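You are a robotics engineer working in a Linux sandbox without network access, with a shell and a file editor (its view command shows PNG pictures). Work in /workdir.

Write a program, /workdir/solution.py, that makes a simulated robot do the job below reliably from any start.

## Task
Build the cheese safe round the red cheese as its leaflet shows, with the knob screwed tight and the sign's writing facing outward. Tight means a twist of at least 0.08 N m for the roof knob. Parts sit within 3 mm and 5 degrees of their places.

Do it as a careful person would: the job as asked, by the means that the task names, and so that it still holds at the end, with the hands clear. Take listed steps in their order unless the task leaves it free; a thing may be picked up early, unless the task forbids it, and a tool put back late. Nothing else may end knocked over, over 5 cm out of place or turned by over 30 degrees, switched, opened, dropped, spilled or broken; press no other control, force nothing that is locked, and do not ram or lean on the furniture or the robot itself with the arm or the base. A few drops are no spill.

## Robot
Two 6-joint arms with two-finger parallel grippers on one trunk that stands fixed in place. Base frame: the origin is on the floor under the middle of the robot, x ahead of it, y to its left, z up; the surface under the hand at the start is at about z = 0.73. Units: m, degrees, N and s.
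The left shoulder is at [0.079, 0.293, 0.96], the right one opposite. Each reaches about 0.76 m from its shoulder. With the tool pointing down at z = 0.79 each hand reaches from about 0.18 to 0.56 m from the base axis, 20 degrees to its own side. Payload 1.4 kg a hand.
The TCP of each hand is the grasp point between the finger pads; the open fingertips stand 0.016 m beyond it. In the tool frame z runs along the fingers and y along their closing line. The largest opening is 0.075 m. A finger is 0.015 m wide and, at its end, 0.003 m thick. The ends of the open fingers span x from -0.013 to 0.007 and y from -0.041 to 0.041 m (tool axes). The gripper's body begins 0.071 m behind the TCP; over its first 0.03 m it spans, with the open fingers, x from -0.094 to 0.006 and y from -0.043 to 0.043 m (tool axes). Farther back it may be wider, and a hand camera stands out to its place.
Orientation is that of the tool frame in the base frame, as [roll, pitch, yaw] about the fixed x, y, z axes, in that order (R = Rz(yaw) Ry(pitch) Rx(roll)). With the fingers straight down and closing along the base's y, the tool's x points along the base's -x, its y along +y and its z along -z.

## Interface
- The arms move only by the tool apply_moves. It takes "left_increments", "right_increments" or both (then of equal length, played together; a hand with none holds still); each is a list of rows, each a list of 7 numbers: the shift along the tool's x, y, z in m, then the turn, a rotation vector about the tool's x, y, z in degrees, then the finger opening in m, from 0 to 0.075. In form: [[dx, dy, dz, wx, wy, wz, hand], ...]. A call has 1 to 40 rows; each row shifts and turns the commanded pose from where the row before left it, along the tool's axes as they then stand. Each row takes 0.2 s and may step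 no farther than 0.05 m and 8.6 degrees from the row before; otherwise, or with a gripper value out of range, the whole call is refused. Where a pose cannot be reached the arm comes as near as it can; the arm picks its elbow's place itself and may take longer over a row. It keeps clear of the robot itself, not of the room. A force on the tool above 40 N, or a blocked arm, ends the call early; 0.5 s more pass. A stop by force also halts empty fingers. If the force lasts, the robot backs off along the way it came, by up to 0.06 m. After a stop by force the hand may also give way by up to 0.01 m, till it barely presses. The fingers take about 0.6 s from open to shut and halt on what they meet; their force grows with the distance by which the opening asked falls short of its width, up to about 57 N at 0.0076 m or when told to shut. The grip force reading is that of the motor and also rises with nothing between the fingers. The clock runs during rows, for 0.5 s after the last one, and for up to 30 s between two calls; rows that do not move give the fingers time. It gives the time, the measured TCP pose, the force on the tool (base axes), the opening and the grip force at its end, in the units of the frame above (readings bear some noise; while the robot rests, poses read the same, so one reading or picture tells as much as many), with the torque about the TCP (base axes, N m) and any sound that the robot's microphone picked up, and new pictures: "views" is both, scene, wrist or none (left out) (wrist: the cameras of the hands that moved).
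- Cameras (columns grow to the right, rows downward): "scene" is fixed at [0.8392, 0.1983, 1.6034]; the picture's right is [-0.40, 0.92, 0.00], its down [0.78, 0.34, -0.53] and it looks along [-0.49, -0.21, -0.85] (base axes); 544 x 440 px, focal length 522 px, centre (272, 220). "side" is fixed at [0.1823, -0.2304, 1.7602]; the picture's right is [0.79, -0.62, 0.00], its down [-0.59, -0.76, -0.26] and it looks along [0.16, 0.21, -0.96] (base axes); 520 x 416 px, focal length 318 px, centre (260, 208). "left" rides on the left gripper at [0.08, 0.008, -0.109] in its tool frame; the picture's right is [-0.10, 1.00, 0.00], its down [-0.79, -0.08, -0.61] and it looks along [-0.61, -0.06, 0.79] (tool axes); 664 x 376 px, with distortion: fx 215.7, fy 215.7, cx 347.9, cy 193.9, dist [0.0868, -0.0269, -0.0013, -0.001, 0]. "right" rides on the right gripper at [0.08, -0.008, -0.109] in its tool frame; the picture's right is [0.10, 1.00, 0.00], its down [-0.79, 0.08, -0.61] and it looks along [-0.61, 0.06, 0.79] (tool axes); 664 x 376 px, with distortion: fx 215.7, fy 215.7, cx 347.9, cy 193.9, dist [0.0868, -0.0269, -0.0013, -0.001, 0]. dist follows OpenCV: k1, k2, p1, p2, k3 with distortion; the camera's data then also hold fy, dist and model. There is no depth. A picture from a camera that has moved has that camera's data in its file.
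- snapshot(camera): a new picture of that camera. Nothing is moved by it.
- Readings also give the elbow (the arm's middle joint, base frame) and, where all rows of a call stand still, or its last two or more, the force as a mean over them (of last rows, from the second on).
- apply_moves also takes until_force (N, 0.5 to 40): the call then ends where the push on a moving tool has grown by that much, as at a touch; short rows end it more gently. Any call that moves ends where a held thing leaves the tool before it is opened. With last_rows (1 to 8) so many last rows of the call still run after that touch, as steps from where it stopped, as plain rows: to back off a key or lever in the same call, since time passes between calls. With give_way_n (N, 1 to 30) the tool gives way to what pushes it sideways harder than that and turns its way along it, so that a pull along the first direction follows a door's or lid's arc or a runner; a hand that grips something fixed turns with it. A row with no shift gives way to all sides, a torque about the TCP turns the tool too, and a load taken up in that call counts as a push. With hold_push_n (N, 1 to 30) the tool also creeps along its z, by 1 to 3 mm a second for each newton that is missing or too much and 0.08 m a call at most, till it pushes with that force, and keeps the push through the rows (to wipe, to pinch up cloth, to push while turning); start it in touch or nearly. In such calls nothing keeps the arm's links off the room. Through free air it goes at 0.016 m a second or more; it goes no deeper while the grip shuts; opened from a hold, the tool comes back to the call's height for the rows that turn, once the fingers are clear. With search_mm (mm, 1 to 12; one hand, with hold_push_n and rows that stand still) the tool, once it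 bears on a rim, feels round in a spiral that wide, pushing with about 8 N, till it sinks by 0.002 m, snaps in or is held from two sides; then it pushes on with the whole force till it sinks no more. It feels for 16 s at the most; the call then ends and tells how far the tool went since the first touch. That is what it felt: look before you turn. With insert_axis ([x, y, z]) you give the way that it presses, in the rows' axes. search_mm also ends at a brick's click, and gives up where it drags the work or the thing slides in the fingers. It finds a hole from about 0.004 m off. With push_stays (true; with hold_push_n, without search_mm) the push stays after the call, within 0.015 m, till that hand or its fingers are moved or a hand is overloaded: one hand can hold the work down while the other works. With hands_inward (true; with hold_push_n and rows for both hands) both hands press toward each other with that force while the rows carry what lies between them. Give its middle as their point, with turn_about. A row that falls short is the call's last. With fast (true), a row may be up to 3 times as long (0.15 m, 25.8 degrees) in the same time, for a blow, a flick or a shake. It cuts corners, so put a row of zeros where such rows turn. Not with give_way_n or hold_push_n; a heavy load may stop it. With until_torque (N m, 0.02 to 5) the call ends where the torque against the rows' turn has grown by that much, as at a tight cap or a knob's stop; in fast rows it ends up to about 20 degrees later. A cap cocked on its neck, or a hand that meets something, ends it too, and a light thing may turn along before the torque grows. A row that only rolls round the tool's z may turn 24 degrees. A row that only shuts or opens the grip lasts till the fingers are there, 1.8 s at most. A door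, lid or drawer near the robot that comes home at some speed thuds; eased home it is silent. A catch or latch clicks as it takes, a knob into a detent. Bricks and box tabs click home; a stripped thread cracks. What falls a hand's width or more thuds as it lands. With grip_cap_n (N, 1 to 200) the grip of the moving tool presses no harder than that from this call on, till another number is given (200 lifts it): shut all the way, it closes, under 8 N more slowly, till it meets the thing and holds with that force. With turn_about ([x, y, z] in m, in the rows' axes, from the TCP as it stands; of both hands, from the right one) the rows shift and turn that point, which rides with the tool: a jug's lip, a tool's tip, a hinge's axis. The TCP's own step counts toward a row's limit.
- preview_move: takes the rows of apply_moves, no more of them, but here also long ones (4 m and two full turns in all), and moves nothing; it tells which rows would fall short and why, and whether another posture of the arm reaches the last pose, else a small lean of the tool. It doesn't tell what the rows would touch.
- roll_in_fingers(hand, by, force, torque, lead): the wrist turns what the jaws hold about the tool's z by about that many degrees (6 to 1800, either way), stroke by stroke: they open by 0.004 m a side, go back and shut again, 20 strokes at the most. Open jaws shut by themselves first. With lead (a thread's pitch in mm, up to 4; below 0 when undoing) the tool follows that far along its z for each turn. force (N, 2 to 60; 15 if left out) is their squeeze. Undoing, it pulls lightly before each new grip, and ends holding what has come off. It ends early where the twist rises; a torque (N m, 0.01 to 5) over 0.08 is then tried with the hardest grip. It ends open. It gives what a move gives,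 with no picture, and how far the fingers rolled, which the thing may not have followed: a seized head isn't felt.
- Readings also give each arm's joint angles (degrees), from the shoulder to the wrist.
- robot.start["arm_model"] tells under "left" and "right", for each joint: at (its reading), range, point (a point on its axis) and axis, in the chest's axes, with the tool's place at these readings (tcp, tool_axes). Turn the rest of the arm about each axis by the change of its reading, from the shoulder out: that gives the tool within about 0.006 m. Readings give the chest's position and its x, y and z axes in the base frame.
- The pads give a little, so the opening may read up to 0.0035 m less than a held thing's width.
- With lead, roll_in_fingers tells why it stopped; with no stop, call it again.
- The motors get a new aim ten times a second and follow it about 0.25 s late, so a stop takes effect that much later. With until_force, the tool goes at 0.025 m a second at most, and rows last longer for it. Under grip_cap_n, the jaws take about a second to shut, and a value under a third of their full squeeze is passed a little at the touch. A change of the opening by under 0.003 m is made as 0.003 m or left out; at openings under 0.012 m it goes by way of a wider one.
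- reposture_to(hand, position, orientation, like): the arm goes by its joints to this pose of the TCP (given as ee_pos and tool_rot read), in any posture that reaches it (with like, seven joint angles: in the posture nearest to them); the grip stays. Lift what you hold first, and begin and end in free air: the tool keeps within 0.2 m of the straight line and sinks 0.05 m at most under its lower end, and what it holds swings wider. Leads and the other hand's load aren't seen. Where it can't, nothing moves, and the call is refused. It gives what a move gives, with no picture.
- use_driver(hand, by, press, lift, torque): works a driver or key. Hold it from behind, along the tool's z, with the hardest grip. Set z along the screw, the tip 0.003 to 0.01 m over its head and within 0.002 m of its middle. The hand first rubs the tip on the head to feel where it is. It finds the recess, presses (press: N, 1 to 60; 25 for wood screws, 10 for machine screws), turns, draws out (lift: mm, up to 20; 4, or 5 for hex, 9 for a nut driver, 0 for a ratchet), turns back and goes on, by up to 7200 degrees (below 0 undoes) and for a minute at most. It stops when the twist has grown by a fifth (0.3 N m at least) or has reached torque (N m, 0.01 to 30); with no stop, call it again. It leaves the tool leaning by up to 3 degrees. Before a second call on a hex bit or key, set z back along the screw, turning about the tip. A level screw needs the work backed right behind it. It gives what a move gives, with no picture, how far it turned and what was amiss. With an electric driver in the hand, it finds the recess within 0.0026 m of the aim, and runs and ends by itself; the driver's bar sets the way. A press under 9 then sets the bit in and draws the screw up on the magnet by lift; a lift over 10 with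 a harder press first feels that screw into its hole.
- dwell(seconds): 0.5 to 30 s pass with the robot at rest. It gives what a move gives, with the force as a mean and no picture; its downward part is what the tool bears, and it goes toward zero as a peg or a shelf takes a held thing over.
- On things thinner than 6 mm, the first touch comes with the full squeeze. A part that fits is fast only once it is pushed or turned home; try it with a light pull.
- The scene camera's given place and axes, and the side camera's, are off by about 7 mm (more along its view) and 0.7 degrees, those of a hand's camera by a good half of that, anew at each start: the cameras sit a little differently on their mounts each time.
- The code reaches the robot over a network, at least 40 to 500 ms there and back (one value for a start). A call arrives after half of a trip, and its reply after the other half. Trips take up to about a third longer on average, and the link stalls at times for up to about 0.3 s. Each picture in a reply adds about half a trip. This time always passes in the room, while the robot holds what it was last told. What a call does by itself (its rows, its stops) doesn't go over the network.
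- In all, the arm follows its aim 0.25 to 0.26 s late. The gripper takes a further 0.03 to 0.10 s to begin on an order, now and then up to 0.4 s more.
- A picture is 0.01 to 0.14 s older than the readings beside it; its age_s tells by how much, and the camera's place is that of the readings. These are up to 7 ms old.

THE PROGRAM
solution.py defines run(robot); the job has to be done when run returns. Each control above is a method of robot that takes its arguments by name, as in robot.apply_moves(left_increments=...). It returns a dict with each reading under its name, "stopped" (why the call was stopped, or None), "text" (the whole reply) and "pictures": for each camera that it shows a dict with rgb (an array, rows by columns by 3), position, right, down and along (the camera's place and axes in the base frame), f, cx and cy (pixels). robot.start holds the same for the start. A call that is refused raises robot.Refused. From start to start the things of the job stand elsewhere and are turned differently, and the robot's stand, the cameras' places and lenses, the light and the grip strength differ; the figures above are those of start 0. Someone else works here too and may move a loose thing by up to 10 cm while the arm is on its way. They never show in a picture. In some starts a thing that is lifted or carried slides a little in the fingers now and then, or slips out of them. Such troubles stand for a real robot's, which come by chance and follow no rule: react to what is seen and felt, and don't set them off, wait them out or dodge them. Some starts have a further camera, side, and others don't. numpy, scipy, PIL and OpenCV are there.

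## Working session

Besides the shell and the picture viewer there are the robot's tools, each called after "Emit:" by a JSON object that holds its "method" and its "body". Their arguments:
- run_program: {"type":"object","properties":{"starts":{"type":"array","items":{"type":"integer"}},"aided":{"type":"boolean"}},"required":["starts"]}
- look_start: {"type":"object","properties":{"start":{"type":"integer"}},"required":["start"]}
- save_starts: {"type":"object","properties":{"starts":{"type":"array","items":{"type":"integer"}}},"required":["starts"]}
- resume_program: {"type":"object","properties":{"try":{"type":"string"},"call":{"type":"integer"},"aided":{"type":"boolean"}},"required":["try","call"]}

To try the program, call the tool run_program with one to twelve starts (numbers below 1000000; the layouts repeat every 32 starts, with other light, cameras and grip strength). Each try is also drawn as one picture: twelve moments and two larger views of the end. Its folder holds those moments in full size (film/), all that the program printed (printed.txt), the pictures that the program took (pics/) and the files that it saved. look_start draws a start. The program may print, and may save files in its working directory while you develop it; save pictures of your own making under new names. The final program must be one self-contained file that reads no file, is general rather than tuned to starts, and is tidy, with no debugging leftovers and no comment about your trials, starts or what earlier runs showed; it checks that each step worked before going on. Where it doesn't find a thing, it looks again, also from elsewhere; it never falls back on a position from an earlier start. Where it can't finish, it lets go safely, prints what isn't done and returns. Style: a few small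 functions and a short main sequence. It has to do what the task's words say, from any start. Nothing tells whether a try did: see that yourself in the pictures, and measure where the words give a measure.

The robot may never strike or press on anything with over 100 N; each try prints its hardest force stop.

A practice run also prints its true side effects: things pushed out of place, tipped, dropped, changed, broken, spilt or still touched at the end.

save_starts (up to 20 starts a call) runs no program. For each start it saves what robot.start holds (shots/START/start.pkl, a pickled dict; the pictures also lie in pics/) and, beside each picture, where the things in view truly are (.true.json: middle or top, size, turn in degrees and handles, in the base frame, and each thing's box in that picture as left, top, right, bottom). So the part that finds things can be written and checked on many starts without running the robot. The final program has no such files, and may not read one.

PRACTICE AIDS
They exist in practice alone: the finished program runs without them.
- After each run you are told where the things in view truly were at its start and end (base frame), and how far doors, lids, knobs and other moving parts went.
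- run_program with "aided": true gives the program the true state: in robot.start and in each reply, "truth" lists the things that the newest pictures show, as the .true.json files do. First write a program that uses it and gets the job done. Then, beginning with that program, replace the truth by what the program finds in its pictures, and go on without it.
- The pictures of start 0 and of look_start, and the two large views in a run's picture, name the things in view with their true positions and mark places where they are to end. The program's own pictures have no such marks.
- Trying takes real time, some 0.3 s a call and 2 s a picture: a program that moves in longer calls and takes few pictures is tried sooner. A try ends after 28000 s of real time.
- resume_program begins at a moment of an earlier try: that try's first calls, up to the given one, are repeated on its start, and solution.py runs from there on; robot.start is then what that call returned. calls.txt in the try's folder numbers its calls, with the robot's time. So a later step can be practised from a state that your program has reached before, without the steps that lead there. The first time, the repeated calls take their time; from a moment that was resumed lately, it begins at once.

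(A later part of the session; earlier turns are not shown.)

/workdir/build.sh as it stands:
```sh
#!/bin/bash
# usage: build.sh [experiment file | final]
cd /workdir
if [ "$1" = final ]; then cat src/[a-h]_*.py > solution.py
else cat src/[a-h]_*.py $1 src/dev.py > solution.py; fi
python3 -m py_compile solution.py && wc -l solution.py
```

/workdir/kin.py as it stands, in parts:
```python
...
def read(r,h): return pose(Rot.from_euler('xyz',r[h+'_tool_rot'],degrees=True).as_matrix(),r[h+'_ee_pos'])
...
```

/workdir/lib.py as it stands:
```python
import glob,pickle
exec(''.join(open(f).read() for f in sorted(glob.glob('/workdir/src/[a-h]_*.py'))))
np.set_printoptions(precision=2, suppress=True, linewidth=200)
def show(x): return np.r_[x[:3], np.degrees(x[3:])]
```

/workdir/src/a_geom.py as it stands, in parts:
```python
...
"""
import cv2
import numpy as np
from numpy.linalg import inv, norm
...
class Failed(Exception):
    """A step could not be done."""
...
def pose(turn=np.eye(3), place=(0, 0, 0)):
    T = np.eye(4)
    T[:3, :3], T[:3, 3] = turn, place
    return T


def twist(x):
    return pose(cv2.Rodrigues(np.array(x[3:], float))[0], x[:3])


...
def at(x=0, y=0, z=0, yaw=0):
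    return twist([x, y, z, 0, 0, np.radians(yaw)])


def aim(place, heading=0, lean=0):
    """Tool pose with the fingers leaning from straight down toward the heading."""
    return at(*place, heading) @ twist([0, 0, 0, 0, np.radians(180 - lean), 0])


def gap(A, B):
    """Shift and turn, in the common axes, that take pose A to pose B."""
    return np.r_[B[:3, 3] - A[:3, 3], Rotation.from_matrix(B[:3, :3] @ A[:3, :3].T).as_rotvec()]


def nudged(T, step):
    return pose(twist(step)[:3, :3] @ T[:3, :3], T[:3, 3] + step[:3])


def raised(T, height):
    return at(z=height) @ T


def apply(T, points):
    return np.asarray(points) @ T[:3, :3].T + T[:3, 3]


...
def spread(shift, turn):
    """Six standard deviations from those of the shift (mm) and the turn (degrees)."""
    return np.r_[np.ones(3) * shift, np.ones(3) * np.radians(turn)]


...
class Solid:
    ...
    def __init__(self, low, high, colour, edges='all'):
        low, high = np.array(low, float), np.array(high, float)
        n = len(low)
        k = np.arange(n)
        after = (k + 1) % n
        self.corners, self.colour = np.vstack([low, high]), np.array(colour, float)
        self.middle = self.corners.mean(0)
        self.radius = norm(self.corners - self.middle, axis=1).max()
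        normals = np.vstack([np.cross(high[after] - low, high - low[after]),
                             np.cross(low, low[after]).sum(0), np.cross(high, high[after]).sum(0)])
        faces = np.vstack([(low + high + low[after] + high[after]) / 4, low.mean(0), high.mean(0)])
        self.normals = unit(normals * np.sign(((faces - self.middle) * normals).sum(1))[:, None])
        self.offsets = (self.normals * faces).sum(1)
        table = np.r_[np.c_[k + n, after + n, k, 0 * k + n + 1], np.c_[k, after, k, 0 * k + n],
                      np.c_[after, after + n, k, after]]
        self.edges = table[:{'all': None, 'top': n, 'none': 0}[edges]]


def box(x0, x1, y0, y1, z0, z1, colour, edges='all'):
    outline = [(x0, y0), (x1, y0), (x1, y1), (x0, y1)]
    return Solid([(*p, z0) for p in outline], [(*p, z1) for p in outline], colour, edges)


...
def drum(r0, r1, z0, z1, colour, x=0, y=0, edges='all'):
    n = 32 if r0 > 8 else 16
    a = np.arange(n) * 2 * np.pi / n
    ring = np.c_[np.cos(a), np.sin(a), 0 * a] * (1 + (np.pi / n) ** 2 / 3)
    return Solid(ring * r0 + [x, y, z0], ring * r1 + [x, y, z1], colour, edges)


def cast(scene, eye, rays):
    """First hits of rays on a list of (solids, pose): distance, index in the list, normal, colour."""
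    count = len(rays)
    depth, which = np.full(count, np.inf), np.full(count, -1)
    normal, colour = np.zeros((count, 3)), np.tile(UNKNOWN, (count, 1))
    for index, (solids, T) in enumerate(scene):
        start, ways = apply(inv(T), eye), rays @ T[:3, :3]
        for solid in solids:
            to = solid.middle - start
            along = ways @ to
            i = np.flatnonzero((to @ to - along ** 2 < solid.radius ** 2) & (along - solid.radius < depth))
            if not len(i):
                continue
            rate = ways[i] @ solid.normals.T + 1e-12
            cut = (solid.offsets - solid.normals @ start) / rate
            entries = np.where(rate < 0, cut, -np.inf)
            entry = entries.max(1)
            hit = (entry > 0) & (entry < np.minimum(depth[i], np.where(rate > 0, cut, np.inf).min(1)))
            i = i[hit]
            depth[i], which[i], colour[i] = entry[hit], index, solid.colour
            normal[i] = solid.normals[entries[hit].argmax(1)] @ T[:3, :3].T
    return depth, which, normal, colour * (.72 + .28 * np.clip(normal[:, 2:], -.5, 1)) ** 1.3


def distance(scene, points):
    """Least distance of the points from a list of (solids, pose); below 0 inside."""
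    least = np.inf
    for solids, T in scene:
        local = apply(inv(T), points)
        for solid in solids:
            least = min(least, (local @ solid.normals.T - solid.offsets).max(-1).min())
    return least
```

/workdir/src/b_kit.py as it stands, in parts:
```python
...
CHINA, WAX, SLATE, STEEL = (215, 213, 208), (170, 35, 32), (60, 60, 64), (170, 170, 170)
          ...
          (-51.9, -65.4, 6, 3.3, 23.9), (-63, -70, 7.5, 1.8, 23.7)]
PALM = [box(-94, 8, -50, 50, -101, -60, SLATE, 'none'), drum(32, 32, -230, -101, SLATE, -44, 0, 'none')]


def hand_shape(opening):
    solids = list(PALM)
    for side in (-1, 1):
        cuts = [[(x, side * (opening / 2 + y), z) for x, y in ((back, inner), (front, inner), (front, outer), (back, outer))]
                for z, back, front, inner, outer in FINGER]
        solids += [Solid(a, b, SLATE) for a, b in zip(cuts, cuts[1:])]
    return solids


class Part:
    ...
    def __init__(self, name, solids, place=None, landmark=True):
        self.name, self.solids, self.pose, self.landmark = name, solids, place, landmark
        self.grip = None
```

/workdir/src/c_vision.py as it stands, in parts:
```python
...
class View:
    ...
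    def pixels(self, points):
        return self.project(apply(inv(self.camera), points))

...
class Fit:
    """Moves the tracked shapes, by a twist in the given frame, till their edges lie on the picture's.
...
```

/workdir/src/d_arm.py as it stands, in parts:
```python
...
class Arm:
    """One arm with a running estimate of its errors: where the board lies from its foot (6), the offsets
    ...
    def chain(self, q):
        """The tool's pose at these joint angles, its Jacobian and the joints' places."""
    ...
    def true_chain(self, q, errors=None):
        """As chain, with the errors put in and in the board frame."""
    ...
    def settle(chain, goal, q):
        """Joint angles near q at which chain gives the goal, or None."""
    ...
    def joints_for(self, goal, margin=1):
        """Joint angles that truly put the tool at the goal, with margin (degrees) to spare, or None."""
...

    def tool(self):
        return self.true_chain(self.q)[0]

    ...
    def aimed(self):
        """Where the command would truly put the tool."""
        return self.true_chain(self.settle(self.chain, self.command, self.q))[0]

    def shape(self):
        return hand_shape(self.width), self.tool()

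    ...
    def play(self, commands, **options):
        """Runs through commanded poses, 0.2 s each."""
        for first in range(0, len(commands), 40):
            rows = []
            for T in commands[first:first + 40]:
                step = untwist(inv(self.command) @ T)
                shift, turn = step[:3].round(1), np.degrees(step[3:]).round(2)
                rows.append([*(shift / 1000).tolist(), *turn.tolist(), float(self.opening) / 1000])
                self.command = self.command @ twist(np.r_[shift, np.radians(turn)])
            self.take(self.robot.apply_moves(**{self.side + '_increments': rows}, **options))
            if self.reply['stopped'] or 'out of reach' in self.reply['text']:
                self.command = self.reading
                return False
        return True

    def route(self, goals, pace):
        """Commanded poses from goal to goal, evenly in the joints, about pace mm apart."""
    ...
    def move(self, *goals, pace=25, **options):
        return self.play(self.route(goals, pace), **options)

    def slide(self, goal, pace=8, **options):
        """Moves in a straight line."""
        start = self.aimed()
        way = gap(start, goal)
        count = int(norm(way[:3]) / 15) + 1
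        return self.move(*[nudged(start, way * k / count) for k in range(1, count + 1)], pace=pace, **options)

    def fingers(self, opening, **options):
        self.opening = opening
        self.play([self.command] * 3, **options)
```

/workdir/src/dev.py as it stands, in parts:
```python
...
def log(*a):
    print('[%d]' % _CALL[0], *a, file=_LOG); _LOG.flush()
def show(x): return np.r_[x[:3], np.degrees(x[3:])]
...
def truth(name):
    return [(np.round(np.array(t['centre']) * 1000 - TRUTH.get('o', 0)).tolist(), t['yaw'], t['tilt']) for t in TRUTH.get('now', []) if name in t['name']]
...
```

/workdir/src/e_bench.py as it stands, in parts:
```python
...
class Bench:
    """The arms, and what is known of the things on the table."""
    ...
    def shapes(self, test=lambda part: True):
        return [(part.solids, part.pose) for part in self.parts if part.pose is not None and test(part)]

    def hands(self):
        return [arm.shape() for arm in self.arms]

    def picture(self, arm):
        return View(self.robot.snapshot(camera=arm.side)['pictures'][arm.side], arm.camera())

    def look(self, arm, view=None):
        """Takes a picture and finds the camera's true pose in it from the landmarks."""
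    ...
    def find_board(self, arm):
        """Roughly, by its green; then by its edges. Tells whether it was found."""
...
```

View /workdir/v/a.png

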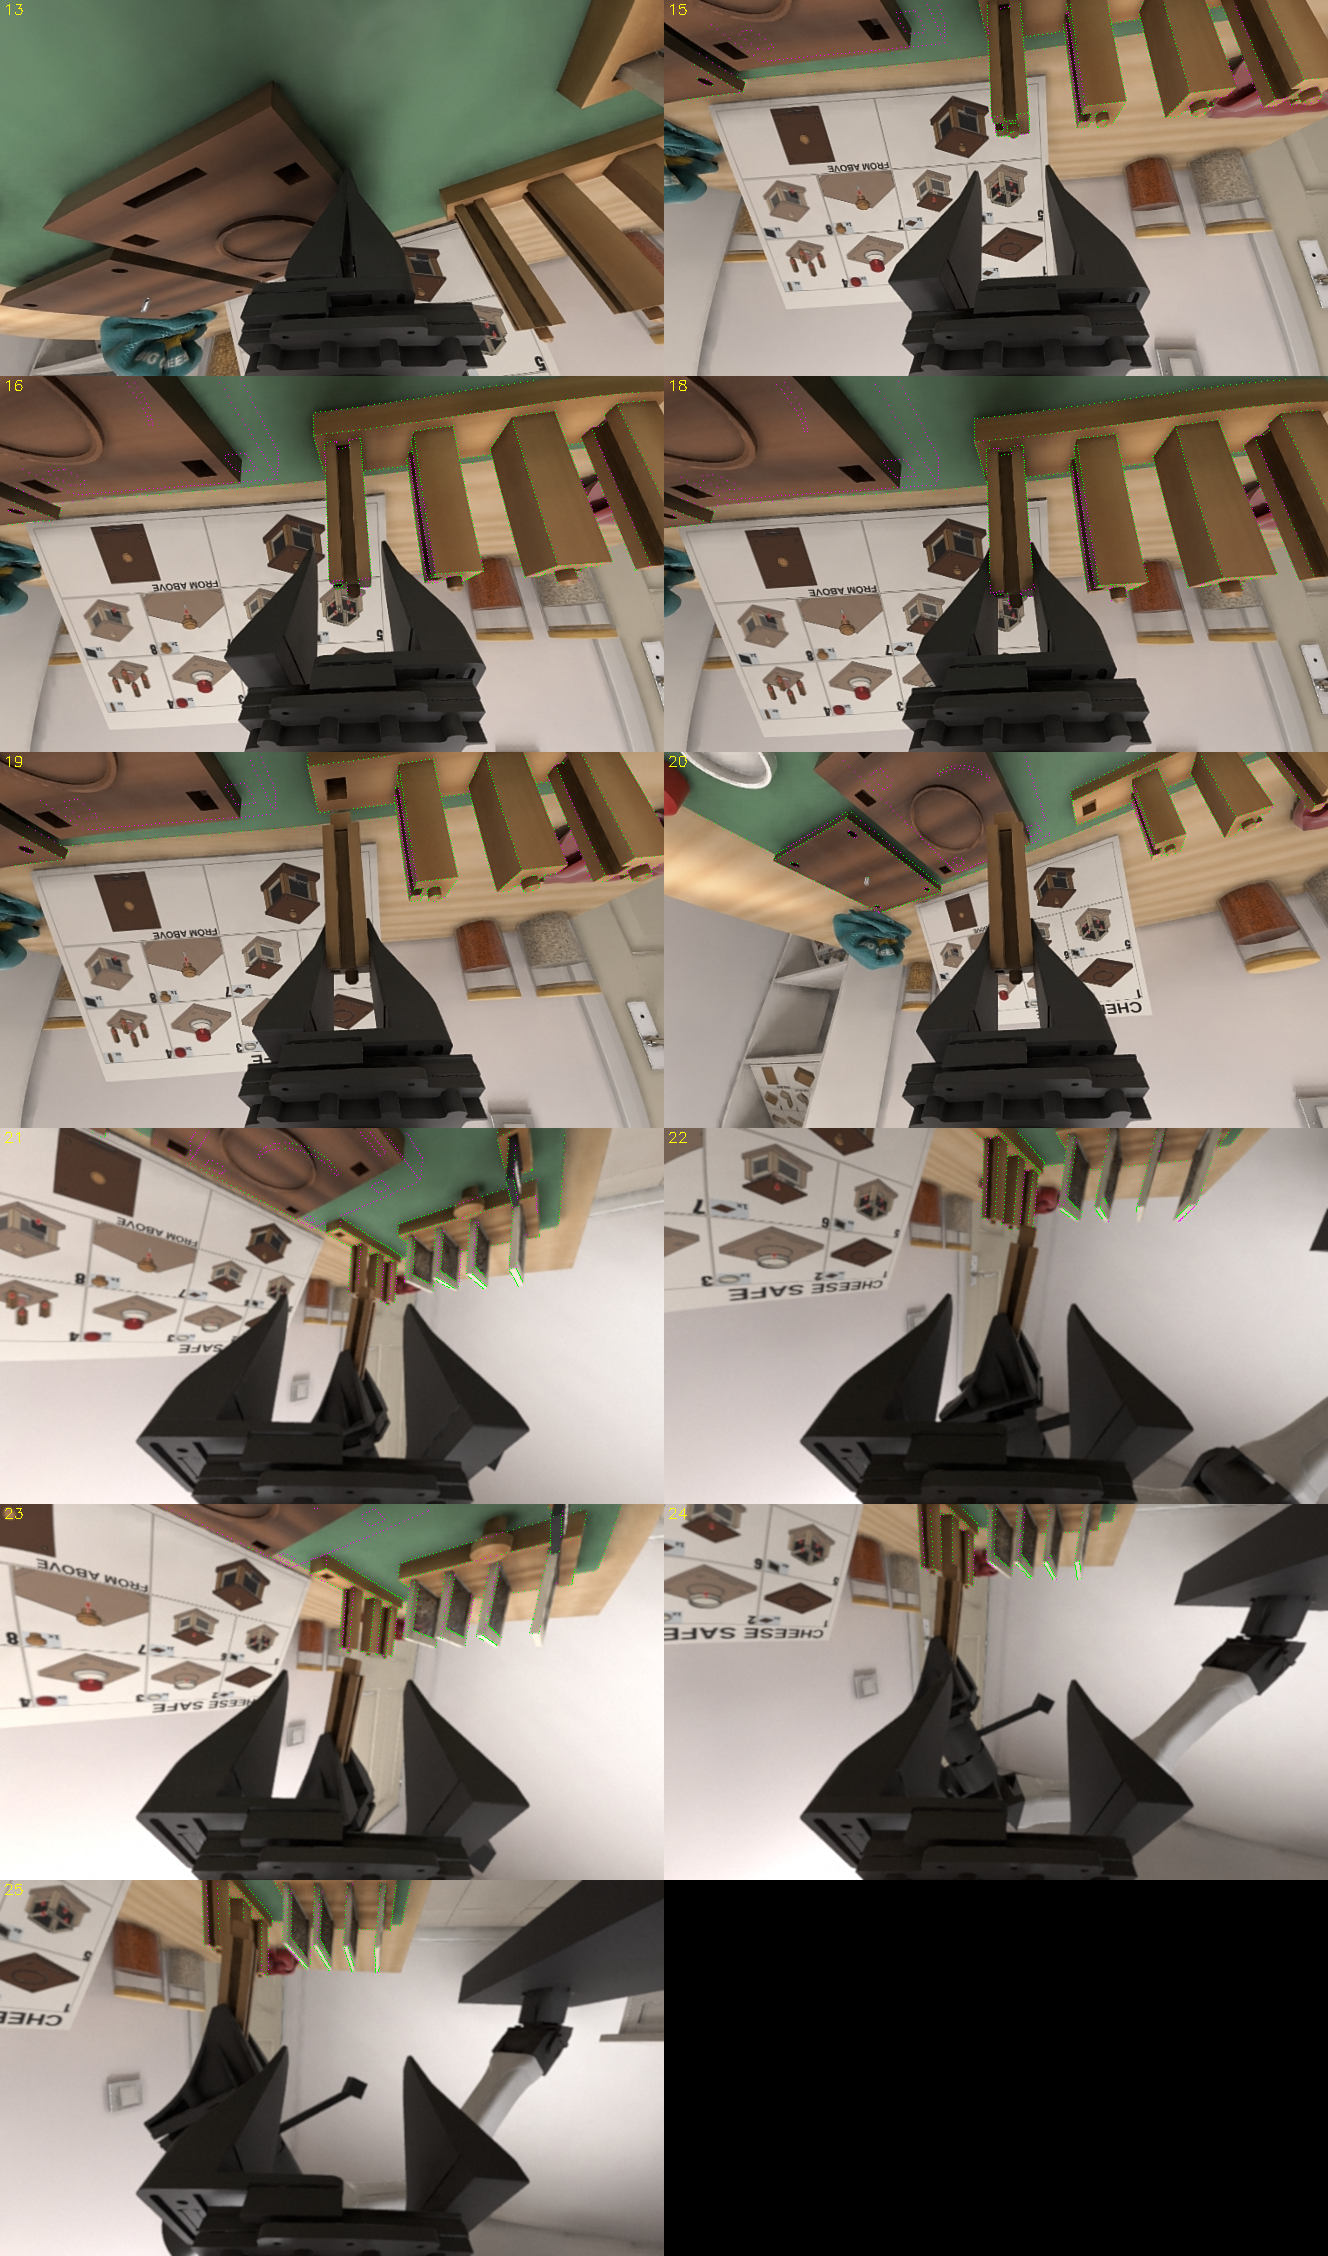

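```bash
cd /workdir; export OMP_NUM_THREADS=1; cat > t7.py <<'EOF'
from lib import *
class R:
    def __init__(s,st): s.start=st
st=pickle.load(open('shots/1/start.pkl','rb'))
A={h:Arm(R(st),h) for h in('left','right')}
for a in A.values(): a.board=at(0,0,730)
def ml(h,B,p,zs,head,m=3):
    for l in range(0,91,5):
        if all(A[h].joints_for(B@aim((*p,z),head,l),m) is not None for z in zs): return l
    return 99
if __name__=='__main__':
  for x,y in [(535,-122),(535,-72),(535,-22),(535,28),(498,-97),(498,-47),(498,3),(475,-42),(475,8),(475,58),(435,-122),(435,-22),(435,28)]:
    for yaw in (0,20):
        B=at(x,y,0,yaw)
        print(x,y,yaw,'post FR',ml('left',B,(62,-62),(110,140),0),ml('left',B,(62,-62),(110,140),-90),'FL',ml('left',B,(62,62),(110,140),0),'NR',ml('left',B,(-62,-62),(110,140),0),
          '| scr far',ml('left',B,(62,20),(125,235),-90),'right',ml('left',B,(-20,-62),(125,235),0),'left',ml('left',B,(-20,62),(125,235),0),'near',ml('left',B,(-62,20),(125,235),-90),
          '| R far',ml('right',B,(62,-20),(125,235),90),'right',ml('right',B,(-20,-62),(125,235),0),'knob',ml('left',B,(0,0),(165,185),-35-yaw),ml('right',B,(0,0),(165,185),30-yaw))
EOF
time python3 t7.py
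```

```text
535 -122 0 post FR 99 99 FL 50 NR 60 | scr far 80 right 75 left 45 near 45 | R far 99 right 15 knob 45 15
535 -122 20 post FR 99 75 FL 55 NR 99 | scr far 60 right 99 left 60 near 40 | R far 99 right 20 knob 45 15
535 -72 0 post FR 70 85 FL 40 NR 40 | scr far 75 right 60 left 35 near 35 | R far 80 right 15 knob 35 20
535 -72 20 post FR 99 65 FL 40 NR 80 | scr far 55 right 85 left 40 near 35 | R far 99 right 20 knob 35 20
535 -22 0 post FR 55 75 FL 35 NR 30 | scr far 75 right 50 left 25 near 30 | R far 75 right 20 knob 30 25
535 -22 20 post FR 70 55 FL 30 NR 55 | scr far 50 right 70 left 30 near 25 | R far 99 right 25 knob 30 25
535 28 0 post FR 45 70 FL 30 NR 20 | scr far 75 right 40 left 20 near 20 | R far 75 right 25 knob 25 30
535 28 20 post FR 55 50 FL 25 NR 35 | scr far 45 right 55 left 20 near 20 | R far 99 right 30 knob 25 30
498 -97 0 post FR 65 70 FL 40 NR 45 | scr far 65 right 60 left 30 near 30 | R far 55 right 10 knob 35 10
498 -97 20 post FR 99 55 FL 35 NR 85 | scr far 50 right 90 left 40 near 30 | R far 99 right 15 knob 35 10
498 -47 0 post FR 55 65 FL 30 NR 30 | scr far 65 right 45 left 25 near 25 | R far 55 right 10 knob 25 15
498 -47 20 post FR 70 50 FL 25 NR 60 | scr far 40 right 75 left 25 near 25 | R far 99 right 15 knob 25 15
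498 3 0 post FR 40 55 FL 25 NR 15 | scr far 60 right 35 left 15 near 15 | R far 60 right 15 knob 20 20
498 3 20 post FR 55 45 FL 15 NR 35 | scr far 35 right 55 left 15 near 15 | R far 99 right 20 knob 20 20
475 -42 0 post FR 45 55 FL 25 NR 20 | scr far 55 right 40 left 20 near 20 | R far 45 right 10 knob 25 10
475 -42 20 post FR 60 45 FL 15 NR 50 | scr far 35 right 70 left 20 near 20 | R far 99 right 10 knob 25 10
475 8 0 post FR 35 45 FL 20 NR 10 | scr far 50 right 30 left 10 near 10 | R far 50 right 15 knob 15 20
475 8 20 post FR 45 35 FL 10 NR 25 | scr far 30 right 50 left 10 near 10 | R far 99 right 15 knob 15 20
475 58 0 post FR 30 35 FL 10 NR 0 | scr far 45 right 20 left 10 near 5 | R far 55 right 20 knob 10 25
475 58 20 post FR 35 30 FL 5 NR 5 | scr far 25 right 30 left 5 near 5 | R far 99 right 20 knob 10 25
435 -122 0 post FR 60 55 FL 30 NR 40 | scr far 50 right 60 left 25 near 25 | R far 20 right 0 knob 30 0
435 -122 20 post FR 85 45 FL 25 NR 99 | scr far 40 right 99 left 35 near 25 | R far 99 right 5 knob 30 0
435 -22 0 post FR 35 40 FL 10 NR 5 | scr far 35 right 30 left 10 near 10 | R far 30 right 5 knob 15 5
435 -22 20 post FR 45 30 FL 0 NR 20 | scr far 25 right 55 left 10 near 10 | R far 99 right 10 knob 15 5
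435 28 0 post FR 25 30 FL 5 NR 0 | scr far 30 right 20 left 5 near 0 | R far 40 right 10 knob 5 15
435 28 20 post FR 30 25 FL 0 NR 0 | scr far 20 right 30 left 0 near 5 | R far 99 right 10 knob 5 15
real	1m14.661s
user	1m10.706s
sys	0m0.066s
```

```bash
cd /workdir; python3 - <<'EOF'
from PIL import Image
a=Image.open('runs/011_start1/p022.png').crop((0,0,260,200)).rotate(180).resize((1040,800),Image.LANCZOS)
b=Image.open('runs/011_start1/p019.png').crop((290,10,390,110)).resize((600,600),Image.LANCZOS)
c=Image.open('runs/011_start1/p025.png').crop((260,170,400,270)).resize((560,400),Image.LANCZOS)
d=Image.open('runs/011_start1/p023.png').crop((310,130,390,210)).resize((400,400),Image.LANCZOS)
W=Image.new('RGB',(1640,1200)); W.paste(a,(0,0)); W.paste(b,(1040,0)); W.paste(c,(0,800)); W.paste(d,(600,800)); W.save('v/a.png')
EOF
```

```text
(no output)
```

View /workdir/v/a.png

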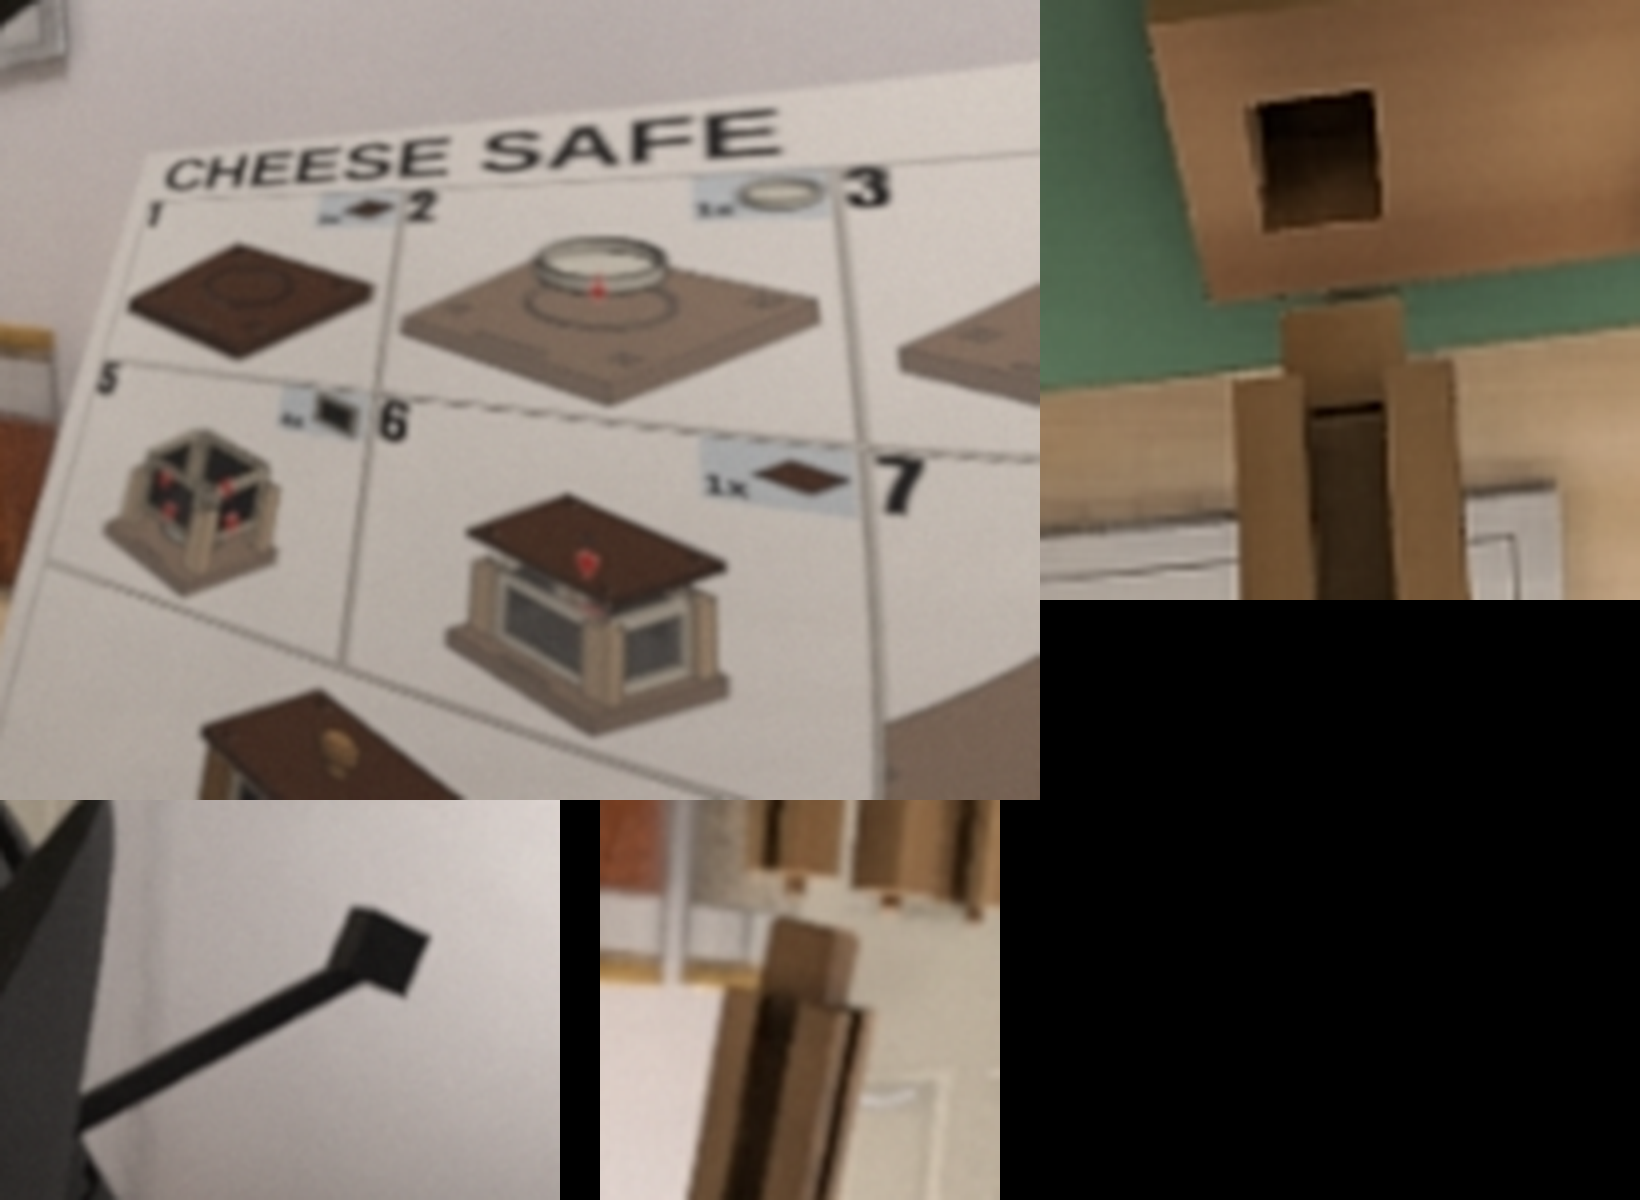

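```bash
cd /workdir; python3 - <<'EOF'
from lib import *
s=pickle.load(open('runs/011_start1/s025.pkl','rb'))
class V(View):
    def __init__(s,cam): s.camera=cam; s.f=215.7; s.lens=[0.0868,-0.0269,-0.0013,-0.001,0]; s.centre=np.array([347.9,193.9])-.4
ims=[]
for n in (24,25):
    s=pickle.load(open(f'runs/011_start1/s0{n}.pkl','rb')); v=V(s['camera']); T=s['hands'][0][1]
    im=cv2.resize(cv2.imread(f'runs/011_start1/p0{n}.png'),None,fx=2,fy=2)
    sol=PALM+[box(66,104,-8,24,-138,-98,SLATE)]
    for so in sol:
        P=v.pixels(apply(T,so.corners))*2; k=len(P)//2
        for i in range(k):
            for a,b in((i,(i+1)%k),(k+i,k+(i+1)%k),(i,i+k)): cv2.line(im,tuple(P[a].astype(int)),tuple(P[b].astype(int)),(0,255,0),1)
    for p in([80,8,-109],[-44,0,-110],[-44,0,-150],[0,0,-130]): cv2.circle(im,tuple((v.pixels(apply(T,p))*2).astype(int)),3,(0,0,255),-1)
    ims.append(im[150:,300:1100])
cv2.imwrite('v/a.png',np.hstack(ims))
EOF
```

```text
(no output)
```

View /workdir/v/a.png

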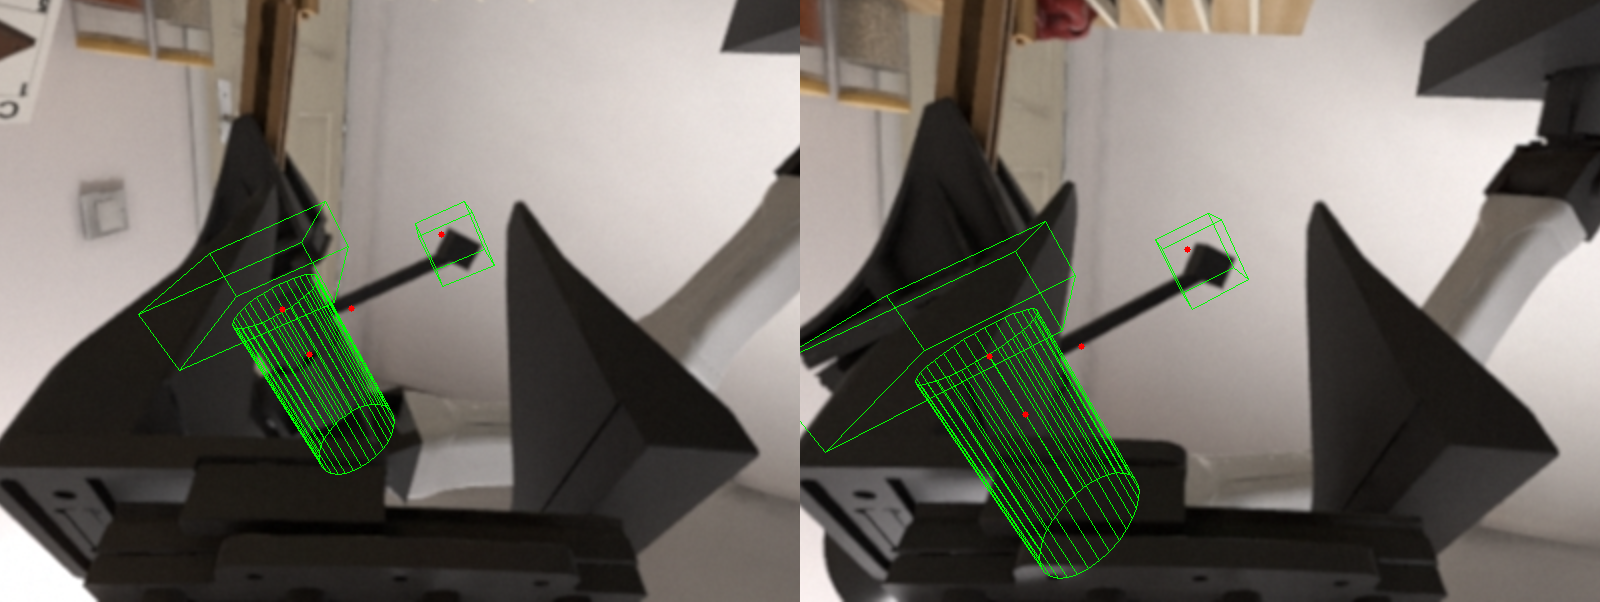

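```bash
cd /workdir; python3 - <<'EOF'
import re
s=open('src/a_geom.py').read()
s=s.replace("import cv2\n","from functools import lru_cache\n\nimport cv2\n")
s=s.replace("""        self.edges = table[:{'all': None, 'top': n, 'none': 0}[edges]]
""","""        self.edges = table[:{'all': None, 'top': n, 'none': 0}[edges]]
        self.outline = np.vstack([np.linspace(a, b, int(norm(b - a) / 6) + 2) for a, b in self.corners[table[::1 + n // 8, :2]]])
""")
s=s.replace("hit = (entry > 0) &","hit = (entry > 30) &")
s=s[:s.index("def distance(")]+'''def clearance(ours, theirs):
    """Least distance, up to 25, between two lists of (solids, pose); below 0 where they cut each other."""
    least = 25
    for scene, other in ((ours, theirs), (theirs, ours)):
        points = np.vstack([apply(T, solid.outline) for solids, T in other for solid in solids])
        low, high = points.min(0), points.max(0)
        for solids, T in scene:
            for solid in solids:
                middle, reach = apply(T, solid.middle), solid.radius + max(least, 0)
                if norm(middle - np.clip(middle, low, high)) < reach:
                    near = points[((points - middle) ** 2).sum(1) < reach ** 2] - T[:3, 3]
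                    least = (near @ (T[:3, :3] @ solid.normals.T) - solid.offsets).max(1).min(initial=least)
    return least
'''
open('src/a_geom.py','w').write(s)
s=open('src/b_kit.py').read()
s=s.replace("""drum(32, 32, -230, -101, SLATE, -44, 0, 'none')]""","""drum(32, 32, -230, -101, SLATE, -44, 0, 'none'),
        box(77, 100, -19, 19, -131, -108, SLATE, 'none'), box(-20, 80, -12, 12, -128, -116, SLATE, 'none')]""")
s=s.replace("def hand_shape(opening)","@lru_cache(None)\ndef hand_shape(opening)")
s=s.replace("        self.grip = None\n","        self.grip = None\n")
open('src/b_kit.py','w').write(s)
s=open('src/d_arm.py').read()
s=s.replace("hand_shape(self.width)","hand_shape(round(self.width, 1))")
s=s.replace("""            if self.reply['stopped'] or 'out of reach' in self.reply['text']:
                self.command = self.reading
                return False
""","""            if self.reply['stopped'] or 'out of reach' in self.reply['text']:
                self.command = self.reading
                return False
        if 'hold_push_n' in options:
            self.command = self.reading
""")
s+='''
    def shake_out(self, command):
        """Commands that swing ever less round this one, which frees the joints from their friction."""
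        q = self.settle(self.chain, command, self.q)
        return [self.chain(q + np.radians([.6, .9, .6, -.7, .8, .8]) * (-.8) ** k)[0] for k in range(8)] + [command]

    def correct(self, goal):
        """Takes out, in free air, what is left between the tool and the goal."""
        aim_at = nudged(self.aimed(), gap(self.tool(), goal))
        self.play(self.shake_out(self.route([aim_at], 25)[-1]))
'''
open('src/d_arm.py','w').write(s)
s=open('src/e_bench.py').read()
s+='''
    def refit(self, view, part, doubt, frame=None, least=.2):
        """Fits a part to a picture, by a twist in the frame (else in its own). Gives the fit, or None."""
        others = self.shapes(lambda p: p is not part) + self.hands()
        fit = Fit(view, [(part.solids, part.pose)], others, part.pose if frame is None else frame, doubt, 2.5)
        if fit.match < least:
            return None
        part.pose = fit.move @ part.pose
        for arm in self.arms:
            if arm.held is part:
                part.grip = inv(arm.tool()) @ part.pose
        return fit

    def room(self, arm, tool, opening=None, but=()):
        """How clear the hand, with what it holds, would be of all else."""
        ours = [(hand_shape(round(arm.width if opening is None else opening)), tool)]
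        if arm.held:
            ours.append((arm.held.solids, tool @ arm.held.grip))
        others = [other.shape() for other in self.arms if other is not arm]
        return clearance(ours, self.shapes(lambda p: p is not arm.held and p not in but) + others)

    def travel(self, arm, goal):
        """Goes to the goal by the lowest way that is clear."""
        start = arm.aimed()
        needed = min(15, self.room(arm, start) - 2, self.room(arm, goal) - 2)
        for height in (0, 100, 140, 180, 220, 260, 300):
            vias = [arm.within_reach(raised(T, height - T[2, 3])) for T in (start, goal) if T[2, 3] < height - 10]
            commands = arm.route([T for T in vias if T is not None] + [goal], 25)
            error = start @ inv(arm.command)
            q, clear = arm.q, True
            for command in commands:
                q = arm.settle(arm.chain, command, q)
                if self.room(arm, arm.true_chain(q)[0]) < needed:
                    break
            else:
                if not arm.play(commands):
                    raise Failed('the %s arm was stopped on its way' % arm.side)
                return
        raise Failed('no clear way for the %s arm' % arm.side)
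'''
s=s.replace("            error = start @ inv(arm.command)\n            q, clear = arm.q, True\n","            q = arm.q\n")
open('src/e_bench.py','w').write(s)
s=open('src/d_arm.py').read()
s=s.replace('''    def tool(self):''','''    def within_reach(self, goal):
        """The goal with the least further lean that brings it within reach, or None."""
        leaned = (goal @ twist([0, 0, 0, 0, -np.radians(lean), 0]) for lean in range(0, 50, 7))
        return next((T for T in leaned if self.joints_for(T, 2) is not None), None)

    def tool(self):''')
open('src/d_arm.py','w').write(s)
EOF
cat > e4.py <<'EOF'

def survey(b):
    for arm in b.arms:
        arm.move(aim((-140, 30 + 170 * arm.sign, 230), -15 * arm.sign, 15))
        log(arm.side, 'board', b.find_board(arm))
    b.right.move(aim((-200, -300, 230), 0, 15)); b.look(b.right)

def run(robot):
    b = Bench(robot)
    L, R = b.arms
    survey(b)
    L.fingers(0)
    G = L.within_reach(aim((-62, 62, 75), -45, 12))
    G = pose(G[:3, :3], [-62, 62, 34] - G[:3, :3] @ [-1, 0, 16])
    log('hook', G[:3, 2])
    b.travel(L, raised(G, 60)); b.look(L)
    L.slide(raised(G, 12)); L.play(L.shake_out(L.command)); b.look(L); log('miss', show(gap(L.tool(), raised(G, 12))))
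    L.correct(raised(G, 12)); b.look(L); log('miss', show(gap(L.tool(), raised(G, 12))))
    L.slide(raised(L.aimed(), -32), pace=4); b.look(L); log('depth', show(gap(G, L.tool())))
    b.base.landmark = False
    for k in range(5):
        L.slide(at(-14, 17) @ L.aimed(), pace=4); b.picture(L); log(truth('base'), show(gap(G, L.tool())))
    shift = gap(G, L.tool())
    L.move(L.tool(), pace=5); L.slide(raised(L.tool(), 60))
    b.base.pose = at(*shift[:2])
    b.refit(b.look(L), b.base, spread([6, 6, .1], [.1, .1, 5])); log(b.base.pose[:3, 3], truth('base'))
    b.travel(L, b.base.pose @ aim((40, 0, 130), -20, 30))
    b.refit(b.look(L), b.base, spread([2, 2, .1], [.1, .1, 1])); log(b.base.pose[:3, 3], truth('base'))
    b.base.landmark = True
    L.fingers(45)
    for post, corner, turn, how in ((b.posts[0], (1, -1), -90, 0), (b.posts[1], (1, 1), -90, 1), (b.posts[2], (-1, -1), 0, 0), (b.posts[3], (-1, 1), 0, 1)):
        G = aim((*post.pose[:2, 3], 108), 0, 42)
        b.travel(L, raised(G, 40) @ at(z=-15)); b.look(L)
        L.slide(G); L.play(L.shake_out(L.command)); b.look(L); log('miss', show(gap(L.tool(), G)))
        L.fingers(0); b.look(L)
        post.landmark = False; post.grip = inv(L.tool()) @ post.pose; L.held = post
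        L.slide(raised(L.aimed(), 45), pace=5)
        hold = spread([1.5, .5, 1.5], [.7, 2, 1])
        b.refit(b.look(L), post, hold, L.tool())
        seat = b.base.pose @ at(62 * corner[0], 62 * corner[1], 34, {(1, -1): 90, (1, 1): 180, (-1, 1): -90, (-1, -1): 0}[corner])
        b.travel(L, raised(seat, 25) @ inv(post.grip)); L.play(L.shake_out(L.command))
        for k in range(2):
            b.refit(b.look(L), post, hold / 2, L.tool()); log('miss', show(gap(post.pose @ at(z=-15), raised(seat, 10))))
            L.correct(raised(seat, 25) @ inv(post.grip))
        log('miss', show(gap(post.pose @ at(z=-15), raised(seat, 10))))
        L.slide(raised(L.aimed(), -16), pace=3)
        b.refit(b.look(L), post, hold / 2, L.tool()); log('touch', show(gap(seat, post.pose @ at(z=-15))))
        if how:
            L.play([L.command] * 5, hold_push_n=10, search_mm=4, insert_axis=(L.tool()[:3, :3].T @ [0, 0, -1]).tolist())
        else:
            c = raised(L.command, -5)
            L.play([at(*(k / 39 * 4 * np.array([np.cos(k * 1.1), np.sin(k * 1.1)]))) @ c for k in range(39)] + [c])
        b.refit(b.look(L), post, hold, L.tool()); log('after', show(gap(seat, post.pose)), truth('post'))
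        if gap(seat, post.pose)[2] > 12: return
        L.slide(raised(L.aimed(), -25), pace=4)
        b.refit(b.look(L), post, hold, L.tool()); log('home', show(gap(seat, post.pose)), truth('post'))
        L.move(L.tool(), pace=5)
        L.held = None; L.fingers(45); post.pose = seat; post.landmark = True
        L.slide(raised(L.aimed(), 45))
        b.refit(b.look(L), post, spread([.5, .5, .5], [.5, .5, 2])); log('left', show(gap(seat, post.pose)), truth('post'))
EOF
./build.sh e4.py
```

```text
788 solution.py
```

Emit:
{"method": "run_program", "body": {"starts": [7], "aided": true}}

```text
start 7: the program ran to its end; ended at 66 s after 41 calls; force stops 0; side effects: safe post3 is still touched; picture: runs/012_start7/film.png
truly, at the start (base frame, m): corner post middle [0.605, 0.285, 0.802], turned -90.0 degrees; corner post middle [0.605, 0.227, 0.802], turned 0.0 degrees; corner post middle [0.605, 0.169, 0.802], turned -90.0 degrees; corner post middle [0.605, 0.111, 0.802], turned -180.0 degrees; fly screen middle [0.365, 0.23, 0.79], turned -90.0 degrees; fly screen middle [0.411, 0.23, 0.79], turned -90.0 degrees; fly screen middle [0.457, 0.23, 0.79], turned -90.0 degrees; fly screen middle [0.503, 0.23, 0.79], turned -90.0 degrees; cheese dish middle [0.39, -0.175, 0.75], turned -90.0 degrees; waxed cheese truckle middle [0.366, -0.322, 0.761], turned 6.0 degrees; cheese safe roof middle [0.565, -0.24, 0.763], turned -90.0 degrees; slate sign middle [0.36, 0.095, 0.765], turned -90.0 degrees; roof knob middle [0.329, -0.098, 0.755], turned 20.0 degrees; green work board middle [0.49, -0.01, 0.745], turned -90.0 degrees; cheese safe base middle [0.525, -0.022, 0.754], turned -90.0 degrees
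truly, at the end (base frame, m): corner post middle [0.605, 0.285, 0.802], turned -90.0 degrees; corner post middle [0.605, 0.227, 0.802], turned 0.0 degrees; corner post middle [0.605, 0.169, 0.802], turned -90.0 degrees; corner post middle [0.602, 0.113, 0.836], turned -180.0 degrees; fly screen middle [0.365, 0.23, 0.79], turned -90.0 degrees; fly screen middle [0.411, 0.23, 0.79], turned -90.0 degrees; fly screen middle [0.457, 0.23, 0.79], turned -90.0 degrees; fly screen middle [0.503, 0.23, 0.79], turned -90.0 degrees; cheese dish middle [0.39, -0.175, 0.75], turned -90.0 degrees; waxed cheese truckle middle [0.366, -0.322, 0.761], turned 6.0 degrees; cheese safe roof middle [0.565, -0.24, 0.763], turned -90.0 degrees; slate sign middle [0.36, 0.095, 0.765], turned -90.0 degrees; roof knob middle [0.329, -0.098, 0.755], turned 20.0 degrees; cheese safe base middle [0.494, 0.018, 0.754], turned -93.0 degrees; green work board middle [0.49, -0.01, 0.745], turned -90.0 degrees; cheese safe leaflet middle [0.808, -0.038, 0.863], turned -96.0 degrees
Traceback (most recent call last):
  File "solution.py", line 785, in run
    try: _run(_Robot(robot))
         ~~~~^^^^^^^^^^^^^^^
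  File "solution.py", line 707, in run
    b.travel(L, raised(seat, 25) @ inv(post.grip)); L.play(L.shake_out(L.command))
    ~~~~~~~~^^^^^^^^^^^^^^^^^^^^^^^^^^^^^^^^^^^^^^
  File "solution.py", line 656, in travel
    commands = arm.route([T for T in vias if T is not None] + [goal], 25)
  File "solution.py", line 521, in route
    raise Failed('the %s arm cannot reach' % self.side)
<run_path>.Failed: the left arm cannot reach
```

```bash
cd /workdir; grep -v "picture\| look m" runs/012_start7/dev.log | cut -c1-250 | tail -n +8
```

```text
[4] right board True
[5] right 7 rows  tool [-200.85 -299.41  230.17] lag [-0.89  0.68  0.05] F [5.  0.  2.1] w 75.1 t 10.7
[7] left 3 rows  tool [-173.81  191.14  235.14] lag [-0.29 -0.62 -0.24] F [2.5 0.  0.2] w 0.0 t 13.0
[7] hook [ 0.15 -0.15 -0.98]
[8] left 9 rows  tool [-62.95  66.17 111.25] lag [2.02 1.22 1.86] F [-9.9  7.  -0.9] w 0.0 t 15.7
[10] left 8 rows  tool [-63.48  64.16  65.09] lag [ 1.68 -0.95  3.7 ] F [ 2.  -0.6  1.9] w 0.0 t 18.7
[11] left 9 rows  tool [-65.55  63.49  61.77] lag [-0.41 -1.52  0.35] F [-2.9  1.8  0.8] w 0.0 t 21.2
[12] miss [ 1.22  0.42  0.23  0.11 -0.09  0.22]
[13] left 9 rows  tool [-64.28  65.5   62.72] lag [ 0.32 -1.03  1.66] F [-0.9  0.7  1. ] w 0.0 t 24.3
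[14] miss [-0.13  0.88 -1.24 -0.11  0.03  0.05]
[15] left 9 rows  tool [-62.96  62.58  47.64] lag [ 2.28 -2.6  18.59] F [ 2.1 -0.6  8.2] w 0.0 t 27.6
[16] depth [ 1.92 -2.24 -1.11 -0.16 -0.44 -0.05]
[17] left 6 rows  tool [-64.98  67.03  45.47] lag [ 14.35 -15.78  15.82] F [ 3.2 -3.9  3.6] w 0.0 t 30.3
[18] [([-10.0, 0.0, 24.0], -90.0, 0)] [ 0.07  1.98 -3.98 -2.65 -3.49 -0.22]
[19] left 6 rows  tool [-67.03  69.72  45.32] lag [ 26.29 -30.38  15.73] F [ 4.2 -5.8  1.3] w 0.0 t 32.6
[20] [([-10.0, 0.0, 24.0], -90.0, 0)] [-1.99  4.67 -4.13 -5.65 -6.2  -0.86]
[21] left 6 rows  tool [-75.88  85.28  45.81] lag [ 31.5  -31.95  16.24] F [ 4.7 -5.7  1.1] w 0.0 t 34.8
[22] [([-21.0, 14.0, 24.0], -92.0, 0)] [-10.84  20.23  -3.64  -6.28  -6.93  -0.94]
[23] left 6 rows  tool [-85.22  97.31  48.74] lag [ 36.21 -37.03  19.21] F [ 5.2 -5.4  1.6] w 0.0 t 37.1
[24] [([-29.0, 24.0, 24.0], -92.0, 0)] [-20.18  32.27  -0.7   -6.77  -8.03  -1.21]
[25] left 6 rows  tool [-96.24 113.88  49.21] lag [ 39.21 -37.5   19.66] F [ 4.5 -4.6  2.5] w 0.0 t 39.3
[26] [([-41.0, 39.0, 24.0], -93.0, 0)] [-31.2   48.84  -0.23  -7.07  -8.53  -1.27]
[27] left 12 rows  tool [-94.75 110.46  50.6 ] lag [ 1.57 -3.5   1.39] F [ 1.9 -1.1  0.2] w 0.0 t 43.0
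[28] left 10 rows  tool [-95.06 110.3  105.93] lag [-0.33 -0.15 -4.61] F [-2.2  2.8 -1.5] w 0.0 t 45.7
[29]    fit 13 refit:base m 0.30 n 486 s 1.9 [  0.46 -10.36  -0.01   0.01   0.01  -3.2 ] sd [0.14 0.18 0.09 0.08 0.08 0.09]
[29] [-30.74  38.48  -0.01] [([-41.0, 40.0, 24.0], -93.0, 0)]
[30] left 8 rows  tool [  9.74  37.75 132.56] lag [0.46 1.65 1.88] F [-5.5  3.6 -1.3] w 0.0 t 49.0
[31]    fit 14 refit:base m 0.39 n 163 s 0.2 [-0.    0.18  0.01  0.    0.01 -0.14] sd [0.2  0.15 0.09 0.09 0.09 0.15]
[31] [-30.73  38.66  -0.  ] [([-41.0, 40.0, 24.0], -93.0, 0)]
[32] left 3 rows  tool [ 10.56  35.84 132.62] lag [1.06 0.25 1.78] F [ 1.5 -0.6  1.1] w 44.8 t 51.4
[33] left 8 rows  tool [ 61.64 132.48 162.19] lag [ 1.78 -0.61  3.13] F [ 7.2 -3.2  1.6] w 44.8 t 53.9
[35] left 8 rows  tool [ 70.14 130.22 112.14] lag [ 0.01 -2.98  3.75] F [-5.9  4.1  0.9] w 44.8 t 56.8
[36] left 9 rows  tool [ 70.74 133.67 109.47] lag [0.5  0.18 1.01] F [ 1.6 -0.4  1.5] w 44.8 t 59.3
[37] miss [-1.21 -0.98 -2.2   0.18  0.07 -0.11]
[38] left 3 rows  tool [ 71.25 134.24 109.74] lag [0.5  0.28 0.51] F [ 2.4 -0.9  0.2] w 23.2 t 61.5
[40] left 12 rows  tool [ 68.5  133.63 144.12] lag [ -2.24  -0.36 -10.15] F [ 0.5  0.7 -2. ] w 23.2 t 65.6
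[41]    fit 18 refit:post m 0.30 n 149 s 2.0 [-0.22  0.77 -0.55  0.77 -1.24 -0.26] sd [0.66 0.22 0.73 0.5  0.61 0.58]
[41] Traceback (most recent call last):
  File "solution.py", line 785, in run
    try: _run(_Robot(robot))
         ~~~~^^^^^^^^^^^^^^^
  File "solution.py", line 707, in run
    b.travel(L, raised(seat, 25) @ inv(post.grip)); L.play(L.shake_out(L.command))
    ~~~~~~~~^^^^^^^^^^^^^^^^^^^^^^^^^^^^^^^^^^^^^^
  File "solution.py", line 656, in travel
    commands = arm.route([T for T in vias if T is not None] + [goal], 25)
  File "solution.py", line 521, in route
    raise Failed('the %s arm cannot reach' % self.side)
<run_path>.Failed: the left arm cannot reach

[41] real 67 s
```

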